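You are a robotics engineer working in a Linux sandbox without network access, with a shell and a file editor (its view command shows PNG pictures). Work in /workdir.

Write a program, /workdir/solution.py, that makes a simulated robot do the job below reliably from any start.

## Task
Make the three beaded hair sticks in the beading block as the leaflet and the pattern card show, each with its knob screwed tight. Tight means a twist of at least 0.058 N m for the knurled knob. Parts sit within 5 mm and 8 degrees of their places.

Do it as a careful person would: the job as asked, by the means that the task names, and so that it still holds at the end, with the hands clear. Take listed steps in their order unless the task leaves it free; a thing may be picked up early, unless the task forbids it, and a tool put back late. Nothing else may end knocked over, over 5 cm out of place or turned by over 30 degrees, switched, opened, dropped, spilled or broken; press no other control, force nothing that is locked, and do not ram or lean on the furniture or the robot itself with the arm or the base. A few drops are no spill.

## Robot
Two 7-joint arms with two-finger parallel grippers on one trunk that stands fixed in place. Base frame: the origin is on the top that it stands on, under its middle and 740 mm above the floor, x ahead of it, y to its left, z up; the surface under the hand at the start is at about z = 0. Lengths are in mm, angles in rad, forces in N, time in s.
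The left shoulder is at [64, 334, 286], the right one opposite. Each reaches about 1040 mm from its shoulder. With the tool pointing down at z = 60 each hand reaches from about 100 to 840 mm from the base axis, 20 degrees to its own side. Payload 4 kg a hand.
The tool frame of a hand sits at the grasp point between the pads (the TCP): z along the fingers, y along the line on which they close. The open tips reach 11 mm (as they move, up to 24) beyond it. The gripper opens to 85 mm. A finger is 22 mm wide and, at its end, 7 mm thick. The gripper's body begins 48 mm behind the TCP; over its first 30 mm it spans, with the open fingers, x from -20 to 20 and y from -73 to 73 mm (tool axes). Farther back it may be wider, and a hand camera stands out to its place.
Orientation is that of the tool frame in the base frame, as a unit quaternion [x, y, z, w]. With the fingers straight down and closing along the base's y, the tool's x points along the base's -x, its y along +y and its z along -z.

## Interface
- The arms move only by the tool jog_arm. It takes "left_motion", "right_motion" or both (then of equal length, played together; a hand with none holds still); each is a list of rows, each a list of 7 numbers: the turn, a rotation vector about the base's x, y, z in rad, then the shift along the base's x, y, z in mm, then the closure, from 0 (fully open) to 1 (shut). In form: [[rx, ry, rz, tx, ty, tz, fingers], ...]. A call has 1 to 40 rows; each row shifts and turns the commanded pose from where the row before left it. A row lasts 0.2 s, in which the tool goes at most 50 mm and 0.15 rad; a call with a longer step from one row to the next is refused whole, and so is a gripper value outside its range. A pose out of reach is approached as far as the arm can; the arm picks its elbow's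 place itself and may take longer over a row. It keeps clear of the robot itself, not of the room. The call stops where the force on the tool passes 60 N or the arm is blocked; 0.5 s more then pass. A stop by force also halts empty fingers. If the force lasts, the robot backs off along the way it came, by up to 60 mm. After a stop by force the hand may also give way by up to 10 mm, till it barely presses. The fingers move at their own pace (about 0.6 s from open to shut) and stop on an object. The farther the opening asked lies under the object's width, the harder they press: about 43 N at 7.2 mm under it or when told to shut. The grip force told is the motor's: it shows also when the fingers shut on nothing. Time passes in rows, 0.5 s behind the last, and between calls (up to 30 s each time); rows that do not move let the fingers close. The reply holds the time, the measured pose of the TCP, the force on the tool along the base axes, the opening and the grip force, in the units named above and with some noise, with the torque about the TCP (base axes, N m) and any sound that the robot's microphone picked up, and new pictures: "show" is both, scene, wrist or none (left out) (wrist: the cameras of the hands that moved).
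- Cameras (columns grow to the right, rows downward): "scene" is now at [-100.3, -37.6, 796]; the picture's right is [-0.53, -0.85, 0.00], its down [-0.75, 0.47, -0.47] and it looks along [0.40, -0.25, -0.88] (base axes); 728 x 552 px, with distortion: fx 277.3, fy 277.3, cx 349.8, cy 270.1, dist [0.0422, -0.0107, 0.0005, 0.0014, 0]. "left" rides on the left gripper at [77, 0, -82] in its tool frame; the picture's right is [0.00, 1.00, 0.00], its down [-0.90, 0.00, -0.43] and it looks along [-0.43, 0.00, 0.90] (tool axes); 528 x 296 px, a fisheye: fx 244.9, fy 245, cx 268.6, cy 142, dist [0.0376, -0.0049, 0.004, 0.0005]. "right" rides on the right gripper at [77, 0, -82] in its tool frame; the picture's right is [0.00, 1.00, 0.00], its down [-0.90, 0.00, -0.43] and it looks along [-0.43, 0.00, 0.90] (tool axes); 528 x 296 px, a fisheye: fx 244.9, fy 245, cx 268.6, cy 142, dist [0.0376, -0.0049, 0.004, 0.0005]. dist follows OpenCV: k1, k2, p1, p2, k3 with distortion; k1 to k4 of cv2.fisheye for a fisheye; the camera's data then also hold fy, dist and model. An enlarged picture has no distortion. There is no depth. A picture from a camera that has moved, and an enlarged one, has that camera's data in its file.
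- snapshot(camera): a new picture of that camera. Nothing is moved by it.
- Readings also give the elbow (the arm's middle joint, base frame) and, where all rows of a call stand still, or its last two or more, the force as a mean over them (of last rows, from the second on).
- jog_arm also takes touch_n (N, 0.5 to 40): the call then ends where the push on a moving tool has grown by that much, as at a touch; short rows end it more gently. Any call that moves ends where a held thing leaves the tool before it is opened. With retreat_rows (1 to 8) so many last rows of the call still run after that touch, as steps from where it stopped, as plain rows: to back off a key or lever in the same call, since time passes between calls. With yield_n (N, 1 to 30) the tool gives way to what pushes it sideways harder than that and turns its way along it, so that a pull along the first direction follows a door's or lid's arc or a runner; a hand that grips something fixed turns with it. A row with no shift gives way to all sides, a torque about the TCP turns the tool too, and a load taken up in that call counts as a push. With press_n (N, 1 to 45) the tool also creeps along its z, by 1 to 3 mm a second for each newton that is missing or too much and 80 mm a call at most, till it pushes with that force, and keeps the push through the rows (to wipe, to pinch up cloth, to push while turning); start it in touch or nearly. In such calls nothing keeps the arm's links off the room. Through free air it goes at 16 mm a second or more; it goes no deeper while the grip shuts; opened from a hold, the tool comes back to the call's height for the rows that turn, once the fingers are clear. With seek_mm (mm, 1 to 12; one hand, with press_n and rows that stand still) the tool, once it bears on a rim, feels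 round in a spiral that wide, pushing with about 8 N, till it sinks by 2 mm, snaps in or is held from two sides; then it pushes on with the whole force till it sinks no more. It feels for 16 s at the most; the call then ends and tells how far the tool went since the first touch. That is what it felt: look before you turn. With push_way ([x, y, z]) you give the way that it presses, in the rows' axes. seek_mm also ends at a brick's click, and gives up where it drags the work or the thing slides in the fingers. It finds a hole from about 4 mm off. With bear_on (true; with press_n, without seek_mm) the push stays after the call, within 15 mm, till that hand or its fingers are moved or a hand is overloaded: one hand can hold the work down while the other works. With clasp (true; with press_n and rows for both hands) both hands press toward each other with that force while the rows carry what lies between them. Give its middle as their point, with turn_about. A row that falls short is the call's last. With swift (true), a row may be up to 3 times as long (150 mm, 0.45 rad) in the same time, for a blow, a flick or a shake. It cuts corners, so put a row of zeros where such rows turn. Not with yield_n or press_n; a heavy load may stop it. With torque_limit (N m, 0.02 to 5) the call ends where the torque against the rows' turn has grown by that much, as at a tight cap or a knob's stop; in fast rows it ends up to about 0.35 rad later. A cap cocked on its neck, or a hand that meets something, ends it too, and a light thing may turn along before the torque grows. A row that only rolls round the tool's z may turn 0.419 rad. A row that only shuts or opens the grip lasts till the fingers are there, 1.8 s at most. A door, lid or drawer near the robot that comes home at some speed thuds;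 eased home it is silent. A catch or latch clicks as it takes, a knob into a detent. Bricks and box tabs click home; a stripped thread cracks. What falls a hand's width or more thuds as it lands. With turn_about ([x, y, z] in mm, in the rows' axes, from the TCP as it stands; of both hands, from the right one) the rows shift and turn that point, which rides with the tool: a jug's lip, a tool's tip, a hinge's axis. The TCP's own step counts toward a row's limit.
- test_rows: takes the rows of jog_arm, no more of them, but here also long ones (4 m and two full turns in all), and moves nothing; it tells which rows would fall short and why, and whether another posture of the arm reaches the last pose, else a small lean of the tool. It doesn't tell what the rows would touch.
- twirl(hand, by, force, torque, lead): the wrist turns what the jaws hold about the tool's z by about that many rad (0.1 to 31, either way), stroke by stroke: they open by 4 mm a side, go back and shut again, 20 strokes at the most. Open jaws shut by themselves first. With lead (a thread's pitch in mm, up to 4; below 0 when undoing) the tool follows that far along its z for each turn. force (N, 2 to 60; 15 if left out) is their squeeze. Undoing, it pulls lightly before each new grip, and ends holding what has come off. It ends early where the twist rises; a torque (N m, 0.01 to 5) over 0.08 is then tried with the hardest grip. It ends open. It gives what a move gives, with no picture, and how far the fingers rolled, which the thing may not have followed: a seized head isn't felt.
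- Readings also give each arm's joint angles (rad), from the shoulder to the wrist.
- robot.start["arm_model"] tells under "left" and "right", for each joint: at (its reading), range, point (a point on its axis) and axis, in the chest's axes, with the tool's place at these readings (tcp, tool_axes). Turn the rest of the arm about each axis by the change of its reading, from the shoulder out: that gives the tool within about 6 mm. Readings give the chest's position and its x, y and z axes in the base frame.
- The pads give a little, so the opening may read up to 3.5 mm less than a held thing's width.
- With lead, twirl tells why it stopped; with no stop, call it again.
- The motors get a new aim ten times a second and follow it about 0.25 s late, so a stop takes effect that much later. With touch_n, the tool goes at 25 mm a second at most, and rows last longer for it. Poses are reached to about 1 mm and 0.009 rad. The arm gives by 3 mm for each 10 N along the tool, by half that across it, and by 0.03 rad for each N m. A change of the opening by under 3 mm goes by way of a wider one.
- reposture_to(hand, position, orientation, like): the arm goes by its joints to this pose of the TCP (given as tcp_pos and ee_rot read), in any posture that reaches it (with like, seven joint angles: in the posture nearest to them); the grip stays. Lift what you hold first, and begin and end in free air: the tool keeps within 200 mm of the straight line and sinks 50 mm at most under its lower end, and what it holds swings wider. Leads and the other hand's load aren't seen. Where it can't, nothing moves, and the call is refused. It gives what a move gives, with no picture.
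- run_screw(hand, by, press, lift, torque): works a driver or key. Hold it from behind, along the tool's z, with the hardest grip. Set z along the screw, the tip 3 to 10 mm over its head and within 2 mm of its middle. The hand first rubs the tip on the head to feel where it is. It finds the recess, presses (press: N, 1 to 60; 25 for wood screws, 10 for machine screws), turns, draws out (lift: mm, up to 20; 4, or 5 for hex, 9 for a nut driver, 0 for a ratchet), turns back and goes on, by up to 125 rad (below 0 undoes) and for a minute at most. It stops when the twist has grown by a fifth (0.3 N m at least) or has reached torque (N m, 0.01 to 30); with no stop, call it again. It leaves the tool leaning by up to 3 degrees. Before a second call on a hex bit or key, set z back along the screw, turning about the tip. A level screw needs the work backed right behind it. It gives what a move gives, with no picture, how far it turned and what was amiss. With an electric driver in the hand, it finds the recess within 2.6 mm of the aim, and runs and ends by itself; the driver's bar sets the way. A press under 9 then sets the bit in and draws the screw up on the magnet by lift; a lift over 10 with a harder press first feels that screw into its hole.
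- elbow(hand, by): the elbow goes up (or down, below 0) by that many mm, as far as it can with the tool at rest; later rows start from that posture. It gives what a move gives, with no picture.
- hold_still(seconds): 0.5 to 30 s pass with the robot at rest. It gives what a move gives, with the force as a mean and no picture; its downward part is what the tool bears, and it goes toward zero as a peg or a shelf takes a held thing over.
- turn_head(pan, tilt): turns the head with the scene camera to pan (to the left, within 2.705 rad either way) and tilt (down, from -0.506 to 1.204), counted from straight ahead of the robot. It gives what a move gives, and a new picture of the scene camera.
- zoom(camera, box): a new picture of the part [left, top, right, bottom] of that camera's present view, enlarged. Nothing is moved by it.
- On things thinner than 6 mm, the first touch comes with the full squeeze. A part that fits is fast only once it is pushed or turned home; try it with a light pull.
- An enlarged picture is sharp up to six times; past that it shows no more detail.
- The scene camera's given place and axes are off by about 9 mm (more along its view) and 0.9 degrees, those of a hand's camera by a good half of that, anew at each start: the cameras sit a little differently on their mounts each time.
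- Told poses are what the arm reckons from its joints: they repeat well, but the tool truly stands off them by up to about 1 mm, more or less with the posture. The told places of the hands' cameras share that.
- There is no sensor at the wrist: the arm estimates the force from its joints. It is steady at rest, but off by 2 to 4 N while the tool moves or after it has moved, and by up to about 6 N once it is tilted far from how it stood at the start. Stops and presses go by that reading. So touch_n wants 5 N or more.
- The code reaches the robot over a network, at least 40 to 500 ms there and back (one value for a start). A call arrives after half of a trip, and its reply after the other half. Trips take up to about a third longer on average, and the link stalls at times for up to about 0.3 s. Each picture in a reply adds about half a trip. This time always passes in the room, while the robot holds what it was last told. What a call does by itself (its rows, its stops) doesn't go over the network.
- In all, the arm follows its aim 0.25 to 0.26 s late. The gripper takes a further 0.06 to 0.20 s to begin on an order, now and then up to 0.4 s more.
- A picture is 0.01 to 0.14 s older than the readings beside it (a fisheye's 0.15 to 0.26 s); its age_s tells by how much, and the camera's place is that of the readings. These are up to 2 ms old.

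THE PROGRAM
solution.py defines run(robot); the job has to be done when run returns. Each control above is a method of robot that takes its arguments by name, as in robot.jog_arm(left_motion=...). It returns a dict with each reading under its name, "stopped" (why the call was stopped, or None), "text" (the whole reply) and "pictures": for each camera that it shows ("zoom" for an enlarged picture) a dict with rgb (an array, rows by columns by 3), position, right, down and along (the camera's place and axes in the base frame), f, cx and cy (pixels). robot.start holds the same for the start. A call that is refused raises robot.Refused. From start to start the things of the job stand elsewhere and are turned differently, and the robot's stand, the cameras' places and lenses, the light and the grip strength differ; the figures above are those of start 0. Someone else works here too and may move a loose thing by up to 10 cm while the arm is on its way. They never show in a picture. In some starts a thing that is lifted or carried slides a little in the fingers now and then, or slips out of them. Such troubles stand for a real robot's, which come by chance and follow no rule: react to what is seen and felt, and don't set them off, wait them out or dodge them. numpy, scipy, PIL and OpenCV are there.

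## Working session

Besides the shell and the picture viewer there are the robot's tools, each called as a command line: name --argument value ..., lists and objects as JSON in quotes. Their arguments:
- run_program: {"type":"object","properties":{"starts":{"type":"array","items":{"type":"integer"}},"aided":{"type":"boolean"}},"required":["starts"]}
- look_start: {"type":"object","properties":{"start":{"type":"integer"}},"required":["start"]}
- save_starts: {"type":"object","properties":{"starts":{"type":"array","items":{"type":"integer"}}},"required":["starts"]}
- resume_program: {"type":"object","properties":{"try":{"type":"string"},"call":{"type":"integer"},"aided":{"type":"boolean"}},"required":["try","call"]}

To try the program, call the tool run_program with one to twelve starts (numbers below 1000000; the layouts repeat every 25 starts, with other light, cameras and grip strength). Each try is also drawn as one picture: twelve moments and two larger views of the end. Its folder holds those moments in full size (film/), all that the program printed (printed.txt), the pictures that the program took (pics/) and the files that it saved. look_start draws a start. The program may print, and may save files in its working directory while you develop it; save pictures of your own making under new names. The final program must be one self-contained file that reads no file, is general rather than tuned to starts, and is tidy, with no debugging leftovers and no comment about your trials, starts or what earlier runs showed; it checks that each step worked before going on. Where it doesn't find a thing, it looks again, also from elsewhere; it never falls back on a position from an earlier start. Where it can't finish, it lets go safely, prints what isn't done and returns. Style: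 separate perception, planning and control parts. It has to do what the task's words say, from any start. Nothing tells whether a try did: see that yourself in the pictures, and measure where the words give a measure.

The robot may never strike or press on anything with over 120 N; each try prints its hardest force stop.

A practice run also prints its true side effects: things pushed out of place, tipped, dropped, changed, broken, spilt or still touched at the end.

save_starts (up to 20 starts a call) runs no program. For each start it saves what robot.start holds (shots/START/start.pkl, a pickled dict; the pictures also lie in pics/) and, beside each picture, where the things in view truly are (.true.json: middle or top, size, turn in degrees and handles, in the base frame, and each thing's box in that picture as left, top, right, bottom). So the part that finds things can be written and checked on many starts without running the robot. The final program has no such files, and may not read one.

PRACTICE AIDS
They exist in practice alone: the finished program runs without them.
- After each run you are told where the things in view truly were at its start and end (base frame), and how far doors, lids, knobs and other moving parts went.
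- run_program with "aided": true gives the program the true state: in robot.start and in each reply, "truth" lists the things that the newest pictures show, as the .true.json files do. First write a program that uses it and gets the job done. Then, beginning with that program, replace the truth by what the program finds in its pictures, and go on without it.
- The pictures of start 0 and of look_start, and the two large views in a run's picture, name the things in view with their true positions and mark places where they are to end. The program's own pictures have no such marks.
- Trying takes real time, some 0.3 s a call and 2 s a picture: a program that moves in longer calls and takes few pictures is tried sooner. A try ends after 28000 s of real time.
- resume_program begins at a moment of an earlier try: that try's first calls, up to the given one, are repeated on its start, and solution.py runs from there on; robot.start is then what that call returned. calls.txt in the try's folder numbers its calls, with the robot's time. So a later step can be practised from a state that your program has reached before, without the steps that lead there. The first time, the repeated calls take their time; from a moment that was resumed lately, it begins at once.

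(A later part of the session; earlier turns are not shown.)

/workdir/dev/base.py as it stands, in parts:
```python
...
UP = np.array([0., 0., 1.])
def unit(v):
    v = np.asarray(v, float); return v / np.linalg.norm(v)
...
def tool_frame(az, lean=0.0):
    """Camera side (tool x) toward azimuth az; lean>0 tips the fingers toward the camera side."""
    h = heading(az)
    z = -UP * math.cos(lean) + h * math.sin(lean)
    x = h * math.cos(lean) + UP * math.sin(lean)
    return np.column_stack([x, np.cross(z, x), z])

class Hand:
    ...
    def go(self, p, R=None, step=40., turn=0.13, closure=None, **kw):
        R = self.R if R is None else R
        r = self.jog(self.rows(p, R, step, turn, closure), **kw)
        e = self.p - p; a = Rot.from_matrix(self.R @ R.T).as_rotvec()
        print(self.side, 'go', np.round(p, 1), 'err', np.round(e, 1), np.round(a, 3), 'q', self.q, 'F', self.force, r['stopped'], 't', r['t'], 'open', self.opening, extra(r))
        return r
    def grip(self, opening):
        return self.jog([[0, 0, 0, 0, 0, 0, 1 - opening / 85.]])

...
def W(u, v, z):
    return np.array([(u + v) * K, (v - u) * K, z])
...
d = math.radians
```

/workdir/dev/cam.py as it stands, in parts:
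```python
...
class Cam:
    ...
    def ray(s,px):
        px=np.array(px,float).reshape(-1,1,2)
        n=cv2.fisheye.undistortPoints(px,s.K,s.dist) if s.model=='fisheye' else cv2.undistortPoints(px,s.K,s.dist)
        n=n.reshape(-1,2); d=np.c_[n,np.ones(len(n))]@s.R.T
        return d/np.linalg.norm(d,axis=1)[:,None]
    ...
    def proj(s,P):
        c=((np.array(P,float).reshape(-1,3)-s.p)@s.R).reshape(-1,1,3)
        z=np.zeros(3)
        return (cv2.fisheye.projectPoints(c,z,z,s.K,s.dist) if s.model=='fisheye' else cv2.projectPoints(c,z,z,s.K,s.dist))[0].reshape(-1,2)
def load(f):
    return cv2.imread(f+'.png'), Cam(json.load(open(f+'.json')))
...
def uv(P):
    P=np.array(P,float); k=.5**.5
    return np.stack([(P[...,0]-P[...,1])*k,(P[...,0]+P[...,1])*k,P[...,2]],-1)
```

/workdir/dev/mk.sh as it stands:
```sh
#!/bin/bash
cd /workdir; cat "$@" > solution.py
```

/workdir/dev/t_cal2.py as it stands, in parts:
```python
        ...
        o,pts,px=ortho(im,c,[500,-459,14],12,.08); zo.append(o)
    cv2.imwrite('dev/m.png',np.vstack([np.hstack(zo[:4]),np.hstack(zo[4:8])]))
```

```bash
cd /workdir
cat > dev/t_leaf.py <<'EOF'
import sys; sys.path.insert(0,'dev')
from cam import *
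import pickle
from scipy.optimize import least_squares
np.set_printoptions(precision=0,suppress=True,linewidth=200)
sift=cv2.SIFT_create(contrastThreshold=0.02)
def feats(im,s):
    g=cv2.resize(cv2.cvtColor(im,6),None,fx=s,fy=s,interpolation=cv2.INTER_CUBIC if s>1 else cv2.INTER_AREA)
    k,dsc=sift.detectAndCompute(g,None); return (np.array([p.pt for p in k])+.5)/s-.5,dsc
im0,c0=load('runs/003_start0/pics/001_zoom')
B0=np.array([108.,90.5,0]);B1=np.array([414.2,-221.2,0]);T1=np.array([520.4,-116.9,268.6])
ex=(B1-B0)/np.linalg.norm(B1-B0); ey=(T1-B1)/np.linalg.norm(T1-B1); n=np.cross(ex,ey)
p0,d0=feats(im0,.6); r=c0.ray(p0); P=c0.p+r*(((B0-c0.p)@n)/(r@n))[:,None]; L=np.c_[(P-B0)@ex,(P-B0)@ey]
ok=(L[:,0]>0)&(L[:,0]<437)&(L[:,1]>0)&(L[:,1]<307); L=L[ok]; d0=d0[ok]
for s in range(20):
    pic=pickle.load(open(f'shots/{s}/start.pkl','rb'))['pictures']['scene']; c=Cam(pic)
    p,dd=feats(pic['rgb'][...,::-1].copy(),2)
    m=[a for a,b in cv2.BFMatcher().knnMatch(d0,dd,2) if a.distance<.8*b.distance]
    a=L[[x.queryIdx for x in m]]; b=p[[x.trainIdx for x in m]]
    H,inl=cv2.findHomography(a,b,cv2.RANSAC,3); a=a[inl.ravel()>0]; b=b[inl.ravel()>0]
    def pts(x,a):
        e=np.array([np.cos(x[2]),np.sin(x[2]),0]); f=np.array([-e[1]*np.cos(x[3]),e[0]*np.cos(x[3]),np.sin(x[3])])
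        return np.array([x[0],x[1],0])+a[:,:1]*e+a[:,1:]*f
    sol=least_squares(lambda x:(c.proj(pts(x,a))-b).ravel(),[108,90,-.79,1.06],loss='soft_l1')
    C=uv(pts(sol.x,np.array([[0,0],[437,0],[0,307],[437,307.]])))
    print(s,len(a),'yaw %.0f lean %.0f'%(np.degrees(sol.x[2])+45,np.degrees(sol.x[3])),C[0,:2],C[1,:2],C[2],C[3])
EOF
python3 dev/t_leaf.py
```

```text
0 196 yaw -1 lean 61 [ 12. 140.] [449. 136.] [ 13. 289. 269.] [450. 285. 269.]
1 207 yaw -4 lean 62 [ 41. 108.] [478.  80.] [ 51. 252. 271.] [487. 224. 271.]
2 202 yaw -1 lean 61 [59. 94.] [496.  88.] [ 61. 241. 269.] [498. 236. 269.]
3 221 yaw -4 lean 62 [ 56. 112.] [491.  78.] [ 67. 255. 271.] [502. 222. 271.]
4 187 yaw 7 lean 61 [62. 91.] [495. 145.] [ 43. 237. 269.] [477. 291. 269.]
5 208 yaw -7 lean 45 [ 16. 143.] [450.  93.] [ 41. 359. 217.] [475. 309. 217.]
6 154 yaw 5 lean 61 [-36.  79.] [399. 117.] [-49. 228. 268.] [386. 266. 268.]
7 172 yaw -2 lean 62 [ 45. 126.] [481. 108.] [ 50. 268. 272.] [487. 250. 272.]
8 192 yaw -1 lean 62 [ 59. 157.] [496. 151.] [ 61. 303. 270.] [498. 297. 270.]
9 177 yaw -1801 lean 7980 [-65.  48.] [372.  43.] [-64. 201. 266.] [373. 196. 266.]
10 213 yaw -1 lean 63 [ 18. 157.] [455. 149.] [ 21. 297. 273.] [458. 288. 273.]
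11 175 yaw 9 lean 62 [ 67. 123.] [498. 194.] [ 43. 265. 271.] [474. 337. 271.]
12 195 yaw -6 lean 63 [ -8. 109.] [426.  61.] [  7. 250. 272.] [441. 202. 272.]
13 172 yaw -11 lean 61 [ 22. 158.] [451.  71.] [ 52. 302. 269.] [480. 216. 269.]
14 227 yaw -5 lean 61 [ 29. 101.] [464.  62.] [ 42. 248. 269.] [477. 209. 269.]
15 229 yaw -8 lean 61 [ 35. 147.] [468.  88.] [ 55. 294. 269.] [488. 234. 269.]
16 200 yaw 1 lean 60 [-15.  71.] [422.  75.] [-17. 222. 267.] [420. 226. 267.]
17 193 yaw -9 lean 61 [ 61. 190.] [492. 121.] [ 84. 337. 269.] [516. 268. 269.]
18 202 yaw -2 lean 63 [ -3. 115.] [434.  96.] [  3. 256. 273.] [440. 237. 273.]
19 168 yaw 11 lean 61 [78. 42.] [506. 129.] [ 49. 187. 269.] [477. 273. 269.]
```

```bash
cd /workdir
cat > dev/e8.py <<'EOF'
import time
def run(robot):
    R = Hand(robot, 'right'); L = Hand(robot, 'left')
    R.go(W(700, -250, 330), tool_frame(d(270)))
    L.go(W(300, 100, 400), tool_frame(d(235)))
    L.go(W(300, 0, 400), tool_frame(d(235), d(45)))
    r = robot.turn_head(pan=-0.45, tilt=0.8)
    cam = r['pictures']['scene']
    P = np.array([230., -230, 400])
    s = unit(P + [0, 0, 0] + np.array([50, 70, 0]) - cam['position'])
    z = unit(np.cross(s, UP)); z *= -np.sign(z[1])
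    def shot():
        time.sleep(.5)
        c = L.p - 100 * L.R[:, 2] - cam['position']
        u = cam['cx'] + cam['f'] * (c @ cam['right']) / (c @ cam['along']); v = cam['cy'] + cam['f'] * (c @ cam['down']) / (c @ cam['along'])
        robot.zoom(camera='scene', box=[int(u - 95), int(v - 70), int(u + 95), int(v + 70)])
        print('POSE', list(L.p), list(Rot.from_matrix(L.R).as_quat()), L.opening)
    x = -s
    F = np.column_stack([x, np.cross(z, x), z])
    L.go(P, F); shot()
    L.grip(30); shot()
    L.grip(7); shot()
    x = np.cross(z, s); x *= np.sign(x[2])
    L.go(P, np.column_stack([x, np.cross(z, x), z])); shot()
EOF
dev/mk.sh dev/base.py dev/e8.py
```

```text
(no output)
```

run_program --starts '[0]'

```text
start 0: the program ran to its end; ended at 18 s after 12 calls; force stops 0; side effects: none; picture: runs/011_start0/film.png
truly, at the start (base frame, mm): hair stick middle [29.0, -210.0, 20.0], turned 45.0 degrees; cube bead middle [311.0, -245.0, 7.0], turned -130.0 degrees; disc bead middle [169.0, -393.0, 5.0], turned -77.0 degrees; barrel bead middle [288.0, -425.0, 7.0], turned -44.0 degrees; hexagon bead middle [364.0, -455.0, 8.0], turned -155.0 degrees; hair stick middle [63.0, -176.0, 20.0], turned 45.0 degrees; barrel bead middle [195.0, -552.0, 7.0], turned 27.0 degrees; hexagon bead middle [535.0, -750.0, 6.0], turned -71.0 degrees; cube bead middle [501.0, -459.0, 7.0], turned -56.0 degrees; disc bead middle [129.0, -284.0, 5.0], turned 165.0 degrees; hair stick middle [97.0, -142.0, 20.0], turned 45.0 degrees; disc bead middle [402.0, -446.0, 13.0], turned 44.0 degrees; cube bead middle [547.0, -474.0, 7.0], turned 110.0 degrees; hexagon bead middle [198.0, -482.0, 6.0], turned 57.0 degrees; barrel bead middle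 [630.0, -677.0, 7.0], turned -158.0 degrees; knurled knob middle [170.0, -514.0, 8.0], turned -144.0 degrees
truly, at the end (base frame, mm): hair stick middle [29.0, -210.0, 20.0], turned 45.0 degrees; cube bead middle [311.0, -245.0, 7.0], turned -130.0 degrees; disc bead middle [169.0, -393.0, 5.0], turned -77.0 degrees; barrel bead middle [288.0, -425.0, 7.0], turned -44.0 degrees; hexagon bead middle [364.0, -455.0, 8.0], turned -155.0 degrees; hair stick middle [63.0, -176.0, 20.0], turned 45.0 degrees; barrel bead middle [195.0, -552.0, 7.0], turned 27.0 degrees; hexagon bead middle [535.0, -750.0, 6.0], turned -71.0 degrees; cube bead middle [501.0, -459.0, 7.0], turned -56.0 degrees; disc bead middle [129.0, -284.0, 5.0], turned 165.0 degrees; hair stick middle [97.0, -142.0, 20.0], turned 45.0 degrees; disc bead middle [402.0, -446.0, 13.0], turned 44.0 degrees; cube bead middle [547.0, -474.0, 7.0], turned 110.0 degrees; hexagon bead middle [198.0, -482.0, 6.0], turned 57.0 degrees; barrel bead middle [630.0, -677.0, 7.0], turned -158.0 degrees; knurled knob middle [170.0, -514.0, 8.0], turned -144.0 degrees
right go [ 318.2 -671.8  330. ] err [ 0.8 -0.   0. ] [ 0.001 -0.001  0.   ] q [-0.749  0.284  0.244  1.452 -0.072  1.415 -0.576] F [-0.7  0.6  0.2] None t 3.2 open 85.1 []
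left go [ 282.8 -141.4  400. ] err [-0.5  0.3 -0.4] [ 0.004 -0.003  0.   ] q [ 1.169  0.531  0.091  0.848 -0.044  1.768  1.082] F [-1.1  0.5  0.6] None t 5.4 open 85.1 []
left go [ 212.1 -212.1  400. ] err [0.6 0.1 0.7] [-0.004  0.005  0.004] q [ 0.848  0.363 -0.093  1.407 -0.775  1.196  1.478] F [-1.9  3.8  1.1] None t 7.5 open 85.1 []
left go [ 230. -230.  400.] err [-18.9  13.8   0.8] [0.878 0.249 0.018] q [ 0.257  0.524 -1.049  1.475 -0.311  0.888  1.246] F [-3.   3.7  0.2] stopped in row 3 (left hand): the arm was blocked (upper arm on something outside); the commanded pose is now the measured one t 11.9 open 85.1 ['the left upper arm leant on something, up to 39 N', 'stops so far: 1']
POSE [np.float64(211.1), np.float64(-216.2), np.float64(400.8)] [np.float64(-0.40103609487288094), np.float64(0.8170735399280393), np.float64(-0.2230200727098565), np.float64(-0.3490314142409861)] 85.1
POSE [np.float64(210.2), np.float64(-216.2), np.float64(400.9)] [np.float64(-0.40113380043739055), np.float64(0.8162722722117471), np.float64(-0.22407474139146), np.float64(-0.3501167834241563)] 29.9
POSE [np.float64(209.4), np.float64(-215.7), np.float64(400.7)] [np.float64(-0.3980985415850729), np.float64(0.8182025301924363), np.float64(-0.22405546059059384), np.float64(-0.34908640958088055)] 7.7
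left go [ 230. -230.  400.] err [-22.7  12.4   3.2] [ 0.211 -1.102 -0.532] q [ 0.257  0.524 -1.054  1.478 -0.321  0.883  1.248] F [-2.2  3.8 -1. ] stopped in row 2 (left hand): the arm was blocked (upper arm on something outside); the commanded pose is now the measured one t 17.1 open 7.7 ['the left upper arm leant on something, up to 45 N', 'hardest press of base, trunk or arm so far: 39 N', 'stops so far: 2']
POSE [np.float64(207.3), np.float64(-217.6), np.float64(403.2)] [np.float64(-0.4008062570007927), np.float64(0.8146062330564741), np.float64(-0.22489129133460936), np.float64(-0.35382896503311867)] 7.7
```

```bash
cd /workdir; python3 - <<'EOF'
import sys,glob,re; sys.path.insert(0,'dev')
from cam import *
from scipy.spatial.transform import Rotation as Rot
D=sorted(glob.glob('runs/*'))[-1]
poses=[[float(x) for x in re.findall(r'-?\d+\.\d+(?:e-?\d+)?',l)] for l in open(D+'/printed.txt') if l.startswith('POSE')]
out=[]
for k,(f,p) in enumerate(zip(sorted(glob.glob(D+'/pics/*zoom.png')),poses)):
    im,c=load(f[:-4]); P=np.array(p[:3]); R=Rot.from_quat(p[3:7]).as_matrix()
    s=2.5; Z,A=np.meshgrid(np.arange(-270,40,1/s),np.arange(-100,120,1/s))
    pts=P+Z[...,None]*R[:,2]+A[...,None]*R[:,0 if k==3 else 1]
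    px=c.proj(pts.reshape(-1,3)).reshape(Z.shape+(2,)).astype(np.float32)
    o=cv2.remap(im,px[...,0],px[...,1],cv2.INTER_CUBIC); o=(255*(o/255.)**.6).astype(np.uint8)
    for z in range(-260,40,20):
        cv2.line(o,(int((z+270)*s),0),(int((z+270)*s),550),(0,0,255) if z==0 else (255,200,0),1); cv2.putText(o,str(z),(int((z+270)*s),10),0,.35,(0,0,255))
    for a in range(-100,120,20):
        cv2.line(o,(0,int((a+100)*s)),(775,int((a+100)*s)),(0,0,255) if a==0 else (255,200,0),1); cv2.putText(o,str(a),(0,int((a+100)*s)),0,.35,(0,0,255))
    out.append(o)
cv2.imwrite('dev/m.png',np.vstack([np.hstack(out[:2]),np.hstack(out[2:])]))
EOF
```

```text
(no output)
```

View /workdir/dev/m.png

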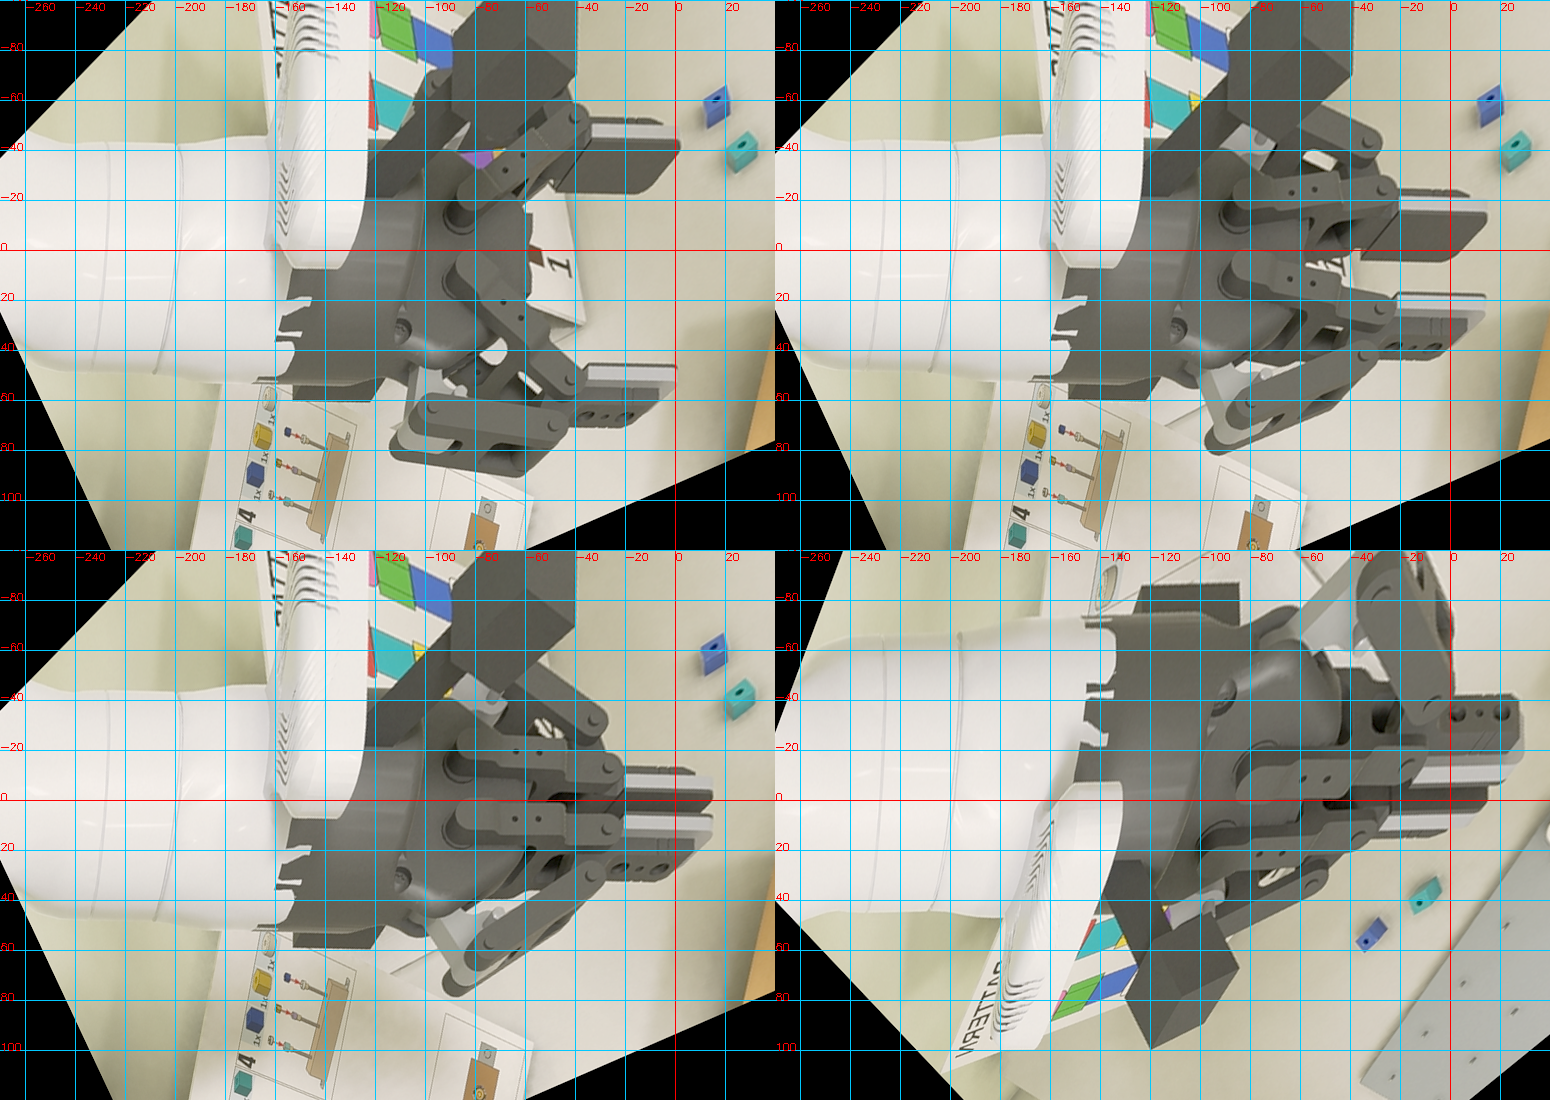

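```bash
cd /workdir; ls; ls dev runs shots; cat dev/base.py; cat dev/cam.py
```

```text
dev
pics
runs
shots
solution.py
start0
dev:
base.py
cam.py
dist.png
e1.py
e2.py
e3.py
e4.py
e5.py
e6.py
e6b.py
e7.py
e8.py
leaf.png
m.png
m1.png
m2.png
mk.sh
mont.py
t_cal.py
t_cal2.py
t_leaf.py

runs:
002_start1
003_start0
004_start0
005_start0
006_start0
007_start0
008_start0
009_start0
010_start0
011_start0

shots:
0
1
10
11
12
13
14
15
16
17
18
19
2
3
4
5
6
7
8
9
import math, pickle
import numpy as np
import cv2
from scipy.spatial.transform import Rotation as Rot

UP = np.array([0., 0., 1.])
def unit(v):
    v = np.asarray(v, float); return v / np.linalg.norm(v)
def heading(a):
    return np.array([math.cos(a), math.sin(a), 0.])
def tool_frame(az, lean=0.0):
    """Camera side (tool x) toward azimuth az; lean>0 tips the fingers toward the camera side."""
    h = heading(az)
    z = -UP * math.cos(lean) + h * math.sin(lean)
    x = h * math.cos(lean) + UP * math.sin(lean)
    return np.column_stack([x, np.cross(z, x), z])

class Hand:
    def __init__(self, robot, side):
        self.robot, self.side = robot, side
        self.closure = 0.0
        self.take(robot.start)
        self.cp, self.cR = self.p.copy(), self.R.copy()
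    def take(self, r):
        s = self.side
        if s + '_tcp_pos' in r:
            self.p = np.array(r[s + '_tcp_pos'], float)
            self.R = Rot.from_quat(r[s + '_ee_rot']).as_matrix()
            self.q = np.array(r[s + '_joint angles'])
            self.opening = r[s + '_opening']
            self.force = np.array(r[s + '_ft_force'])
        self.last = r
        return r
    def rows(self, p, R, step=40., turn=0.13, closure=None):
        c = self.closure if closure is None else closure
        d = np.asarray(p, float) - self.p
        w = Rot.from_matrix(R @ self.R.T).as_rotvec()
        n = max(1, math.ceil(np.linalg.norm(d) / step), math.ceil(np.linalg.norm(w) / turn))
        return [[*(w / n), *(d / n), c]] * n
    def jog(self, rows, **kw):
        rows = [[float(x) for x in r] for r in rows]
        self.closure = rows[-1][6]
        return self.take(self.robot.jog_arm(**{self.side + '_motion': rows}, **kw))
    def go(self, p, R=None, step=40., turn=0.13, closure=None, **kw):
        R = self.R if R is None else R
        r = self.jog(self.rows(p, R, step, turn, closure), **kw)
        e = self.p - p; a = Rot.from_matrix(self.R @ R.T).as_rotvec()
        print(self.side, 'go', np.round(p, 1), 'err', np.round(e, 1), np.round(a, 3), 'q', self.q, 'F', self.force, r['stopped'], 't', r['t'], 'open', self.opening, extra(r))
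        return r
    def grip(self, opening):
        return self.jog([[0, 0, 0, 0, 0, 0, 1 - opening / 85.]])

K = .5 ** .5
def W(u, v, z):
    return np.array([(u + v) * K, (v - u) * K, z])
np.set_printoptions(precision=3, suppress=True, linewidth=200)
STD = ('t', 'left_', 'right_', 'chest', 'head', 'stopped', 'text', 'pictures', 'truth', 'left joints', 'right joints')
def extra(r):
    e = {k: v for k, v in r.items() if not (k == 't' or k.startswith(STD[1:]))}
    lines = [l for l in r['text'].split('\n') if not l.startswith(('t:',) + STD[1:])]
    return lines
def truth(r, name):
    return [(t['centre'], t['tilt'], t['foot_top_z']) for t in r.get('truth', []) if name in t['name']]
def zoom_at(robot, hand, P, half=44):
    c = hand.R.T @ (np.asarray(P) - hand.p) - [77, 0, -82]
    x, y, z = c[1], -0.902 * c[0] - 0.431 * c[2], -0.431 * c[0] + 0.902 * c[2]
    th = math.atan2(math.hypot(x, y), z); k = 245 * th * (1 + 0.0376 * th * th) / max(math.hypot(x, y), 1e-6)
    u, v = 268.6 + k * x, 142 + k * y
    u = min(max(u, half), 528 - half); v = min(max(v, half), 296 - half)
    return robot.zoom(camera=hand.side, box=[int(u - half), int(v - half), int(u + half), int(v + half)])
def still(hand, n=2, **kw):
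    return hand.jog([[0, 0, 0, 0, 0, 0, hand.closure]] * n, **kw)
d = math.radians
import json, numpy as np, cv2
class Cam:
    def __init__(s, d):
        s.p=np.array(d['position'],float)
        R=np.column_stack([d['right'],d['down'],d['along']]).astype(float)
        u,_,v=np.linalg.svd(R); s.R=u@v
        s.K=np.array([[d['f'],0,d['cx']-.5],[0,d.get('fy',d['f']),d['cy']-.5],[0,0,1.]])
        s.model=d.get('model'); s.dist=np.array(d.get('dist',[0,0,0,0,0]),float)
    def ray(s,px):
        px=np.array(px,float).reshape(-1,1,2)
        n=cv2.fisheye.undistortPoints(px,s.K,s.dist) if s.model=='fisheye' else cv2.undistortPoints(px,s.K,s.dist)
        n=n.reshape(-1,2); d=np.c_[n,np.ones(len(n))]@s.R.T
        return d/np.linalg.norm(d,axis=1)[:,None]
    def on(s,px,z):
        d=s.ray(px); return s.p+d*((z-s.p[2])/d[:,2])[:,None]
    def proj(s,P):
        c=((np.array(P,float).reshape(-1,3)-s.p)@s.R).reshape(-1,1,3)
        z=np.zeros(3)
        return (cv2.fisheye.projectPoints(c,z,z,s.K,s.dist) if s.model=='fisheye' else cv2.projectPoints(c,z,z,s.K,s.dist))[0].reshape(-1,2)
def load(f):
    return cv2.imread(f+'.png'), Cam(json.load(open(f+'.json')))
def tri(obs):
    A=np.zeros((3,3));b=np.zeros(3)
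    for c,px in obs:
        d=c.ray(px)[0];M=np.eye(3)-np.outer(d,d);A+=M;b+=M@c.p
    return np.linalg.solve(A,b)
def uv(P):
    P=np.array(P,float); k=.5**.5
    return np.stack([(P[...,0]-P[...,1])*k,(P[...,0]+P[...,1])*k,P[...,2]],-1)
```

View /workdir/start0/pics/000_scene.png

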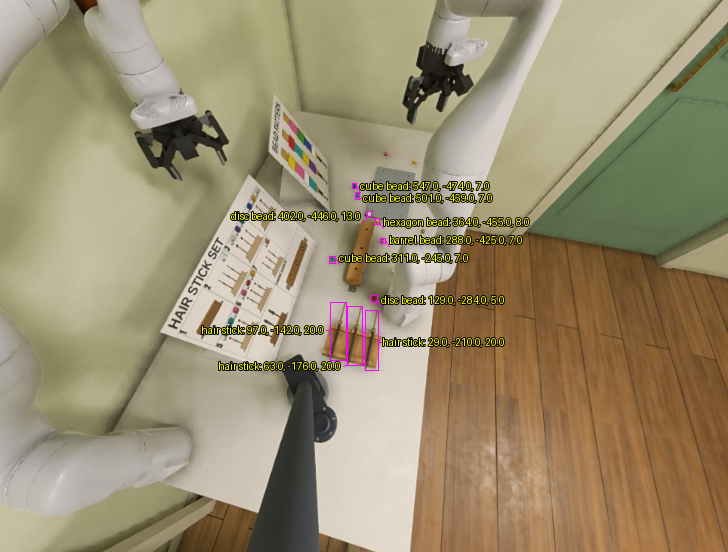

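```bash
cd /workdir; for r in runs/*; do echo $r $(ls $r/pics | grep png | wc -l) $(ls $r); done; cat dev/mont.py dev/mk.sh; cat dev/e3.py dev/e6.py dev/e7.py; ls shots/0 shots/0/pics
```

```text
runs/002_start1 3 pics
runs/003_start0 13 calls.txt film film.png pics printed.txt solution.py
runs/004_start0 18 calls.txt film film.png pics printed.txt solution.py
runs/005_start0 22 calls.txt film film.png pics printed.txt solution.py
runs/006_start0 12 calls.txt film film.png pics printed.txt solution.py
runs/007_start0 13 calls.txt film film.png pics printed.txt solution.py
runs/008_start0 29 calls.txt film film.png pics printed.txt solution.py
runs/009_start0 21 calls.txt film film.png pics printed.txt solution.py
runs/010_start0 6 calls.txt film film.png pics printed.txt solution.py
runs/011_start0 8 calls.txt film film.png pics printed.txt solution.py
import sys, cv2, numpy as np
def mont(files, out, cols=3, w=None, labels=None):
    ims=[cv2.imread(f) if isinstance(f,str) else f for f in files]
    W=w or max(i.shape[1] for i in ims)
    ims=[cv2.resize(i,(W,int(round(i.shape[0]*W/i.shape[1]))),interpolation=cv2.INTER_AREA if W<i.shape[1] else cv2.INTER_CUBIC) for i in ims]
    for k,(i,f) in enumerate(zip(ims,files)):
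        cv2.putText(i,labels[k] if labels else (f.split('/')[-1][:-4] if isinstance(f,str) else str(k)),(3,14),0,0.45,(0,0,255),1)
    rows=[]
    for k in range(0,len(ims),cols):
        r=ims[k:k+cols]; H=max(i.shape[0] for i in r)
        r=[np.pad(i,((0,H-i.shape[0]),(0,0),(0,0))) for i in r]
        r+= [np.zeros((H,W,3),np.uint8)]*(cols-len(r))
        rows.append(np.hstack(r))
    cv2.imwrite(out,np.vstack(rows))
if __name__=='__main__':
    mont(sys.argv[3:],'/workdir/dev/m.png',int(sys.argv[1]),int(sys.argv[2]))
#!/bin/bash
cd /workdir; cat "$@" > solution.py
def run(robot):
    R = Hand(robot, 'right'); L = Hand(robot, 'left')
    R.go(W(700, -150, 250), tool_frame(d(270)))
    L.go(W(250, 100, 380), tool_frame(d(250)))
    L.go(W(195, -32, 330), tool_frame(d(315)))
    L.go(W(195, -32, 90), tool_frame(d(315)), closure=1 - 30 / 85)
    still(L); zoom_at(robot, L, W(192, -32, 20), 60)
    U = W(1, 0, 0)
    for name, p, Rm in (('s1 plain', W(195, -128, 36), tool_frame(d(315))),
                        ('s1 roll15', W(195, -124, 36), Rot.from_rotvec(-U * d(15)).as_matrix() @ tool_frame(d(315))),
                        ('s1 roll25', W(195, -121, 35), Rot.from_rotvec(-U * d(25)).as_matrix() @ tool_frame(d(315))),
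                        ('s1 roll25 lean15', W(199, -121, 35), Rot.from_rotvec(-U * d(25)).as_matrix() @ tool_frame(d(315), d(-15))),
                        ('s2 plain', W(195, -80, 36), tool_frame(d(315))),
                        ('s2 lean15', W(195, -80, 36), tool_frame(d(315), d(-15))),
                        ('s1 shaft', W(150, -128, 36), tool_frame(d(315)))):
        print(name, robot.test_rows(left_motion=[[float(x) for x in r] for r in L.rows(p, Rm, 1000, 3)])['text'])
    L.go(W(195, -31.8, 36), tool_frame(d(315)), step=15, touch_n=10)
    r = L.grip(0); print(r['left_opening'], r['left_grasp_force'], extra(r))
    L.go(W(195, -31.8, 150), tool_frame(d(315)), step=20)
    r = still(L, show='wrist'); print(truth(r, 'stick'), L.p)
    L.go(W(300, -40, 220), tool_frame(d(315), d(20)))
    L.go(W(430, -40, 200), tool_frame(d(315), d(90)))
    for name, p, Rm in [('h1 lean%d yaw%d z%d' % (l, y, z), W(355, -40, z) - 16 * tool_frame(d(315 + y), d(l))[:, 2], tool_frame(d(315 + y), d(l))) for l in (90, 75) for y in (-20, -10, 0, 10, 20) for z in (118, 175)]:
        print(name, robot.test_rows(left_motion=[[float(x) for x in r] for r in L.rows(p, Rm, 1000, 3)])['text'][:200])
    L.go(W(505 - 16, -40, 175), tool_frame(d(315), d(90)))
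    L.go(W(505 - 16, -40, 170), tool_frame(d(315), d(90)))
    r = still(L, show='both'); print(truth(r, 'stick'), L.p)
    for z in (150, 135, 125, 115, 105):
        r = L.go(W(505 - 16, -40, z), tool_frame(d(315), d(90)), step=4, touch_n=10)
        if r['stopped']: break
    r = still(L, show='wrist'); print(truth(r, 'stick'), L.p, L.force)
    r = L.grip(30); print(extra(r))
    r = still(L, show='wrist'); print(truth(r, 'stick'))
    L.go(W(440, -40, 125), tool_frame(d(315), d(90)))
    r = still(L, show='wrist'); print(truth(r, 'stick'))
    zoom_at(robot, L, W(505, -40, 160), 44)
    zoom_at(robot, L, W(505, -40, 110), 44)
import time
CAL = np.array([-0.26, -0.46, -0.32, -1.7, -2.33, 3.49])
def on(pic, px, z):
    Rc = np.column_stack([pic['right'], pic['down'], pic['along']])
    p = pic['position'] + Rc @ CAL[3:]; Rc = Rc @ Rot.from_rotvec(CAL[:3] / 100).as_matrix()
    dd = Rc @ [(px[0] + .5 - pic['cx']) / pic['f'], (px[1] + .5 - pic['cy']) / pic['f'], 1]
    return p + dd * (z - p[2]) / dd[2]
def find_tip(pic, h):
    hsv = cv2.cvtColor(cv2.GaussianBlur(pic['rgb'], (0, 0), 1), cv2.COLOR_RGB2HSV)
    m = ((hsv[..., 0] > 14) & (hsv[..., 0] < 28) & (hsv[..., 1] > 100)).astype(np.uint8)
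    m[235:] = 0
    n, lab, st, cen = cv2.connectedComponentsWithStats(m)
    i = 1 + np.argmax(st[1:, 4]); ys, xs = np.nonzero(lab == i)
    y = ys.max(); x = xs[(ys > y - 25) & (ys < y - 12)].mean()
    return on(pic, (x, y + .5), 173) + h * 1.3
def run(robot):
    R = Hand(robot, 'right')
    tip = np.array([326.6, -385.0, 173.])
    def fetch(p, az, w, z0=0):
        F = tool_frame(d(az))
        R.go([R.p[0], R.p[1], 240])
        R.go([p[0], p[1], 240], F, closure=1 - (w + 10) / 85)
        R.go([p[0], p[1], 75], F); time.sleep(.4)
        zoom_at(robot, R, p)
        R.go([p[0], p[1], 26 + z0], F, step=10, touch_n=8)
        r = R.grip(0); print('grip', r['right_opening'], r['right_grasp_force'], R.p, R.force)
        off = R.R.T @ (np.array([p[0], p[1], z0]) - R.p); off[1] = 0
        R.go([p[0], p[1], 240], F)
        return off
    def thread(off, zend, az=45):
        nonlocal tip
        F = tool_frame(d(az))
        for dx in (0, 1.3, -1.3):
            R.go([*tip[:2], 220], F); time.sleep(.5)
            pic = zoom_at(robot, R, R.p + [0, 0, -30])['pictures']['zoom']
            tip = find_tip(pic, heading(d(az))); print('tip', tip, 'dx', dx)
            t = tip - F @ (off + [dx, 0, 0])
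            R.go(t + [0, 0, 3], F)
            r = R.go([*t[:2], zend], F, step=2, touch_n=6)
            r = still(R, show='wrist'); print(R.p, R.force, [(t['name'], t['centre'], t['tilt'], t['yaw'], t['foot_top_z']) for t in r['truth'] if t['centre'][2] > 50])
            if R.p[2] < t[2] - 1.5 or zend > 190: return t
    def drop():
        r = R.grip(R.opening + 10); print(extra(r))
        R.go([R.p[0], R.p[1], 240])
        r = still(R, show='wrist'); print([(t['name'], t['centre'], t['tilt'], t['yaw'], t['foot_top_z']) for t in r['truth'] if t['centre'][2] > 50])
    thread(fetch([501, -459, 7], -56 + 45, 14), 142); drop()
    thread(fetch([547, -474, 7], 110 - 45, 14), 156); drop()
    thread(fetch([535, -750, 6], -71 + 90, 16), 170); drop()
    thread(fetch([402, -446, 13], -45, 19, 8), 182); drop()
    off = fetch([353, -659, 8], 0, 14)
    thread(off, 191)
    zoom_at(robot, R, R.p + [0, 0, -20])
import time
def run(robot):
    R = Hand(robot, 'right'); R.closure = 1.0
    F = tool_frame(d(45))
    def show(r): print('   ', [(t['name'][:4], t['centre'], t['tilt'], t['yaw'], t['foot_top_z']) for t in r.get('truth', []) if t['centre'][2] > 50])
    R.go([324.0, -386.4, 203], F); time.sleep(.5)
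    R.go([324.0, -386.4, 188], F, step=1, touch_n=5)
    r = still(R, 3); print(R.p, R.force); show(zoom_at(robot, R, R.p + [0, 0, -20]))
    for k in range(3):
        r = R.take(robot.twirl(hand='right', by=12, force=20, torque=0.07, lead=0.7))
        print(extra(r), R.p, R.force, r['right_moment'], R.opening, r['t'], r['stopped'])
        show(zoom_at(robot, R, R.p + [0, 0, -20], 60))
    R.go([R.p[0], R.p[1], 240])
    show(still(R, show='wrist'))
shots/0:
pics
start.pkl

shots/0/pics:
000_left.json
000_left.png
000_left.true.json
000_right.json
000_right.png
000_right.true.json
000_scene.json
000_scene.png
000_scene.true.json
```

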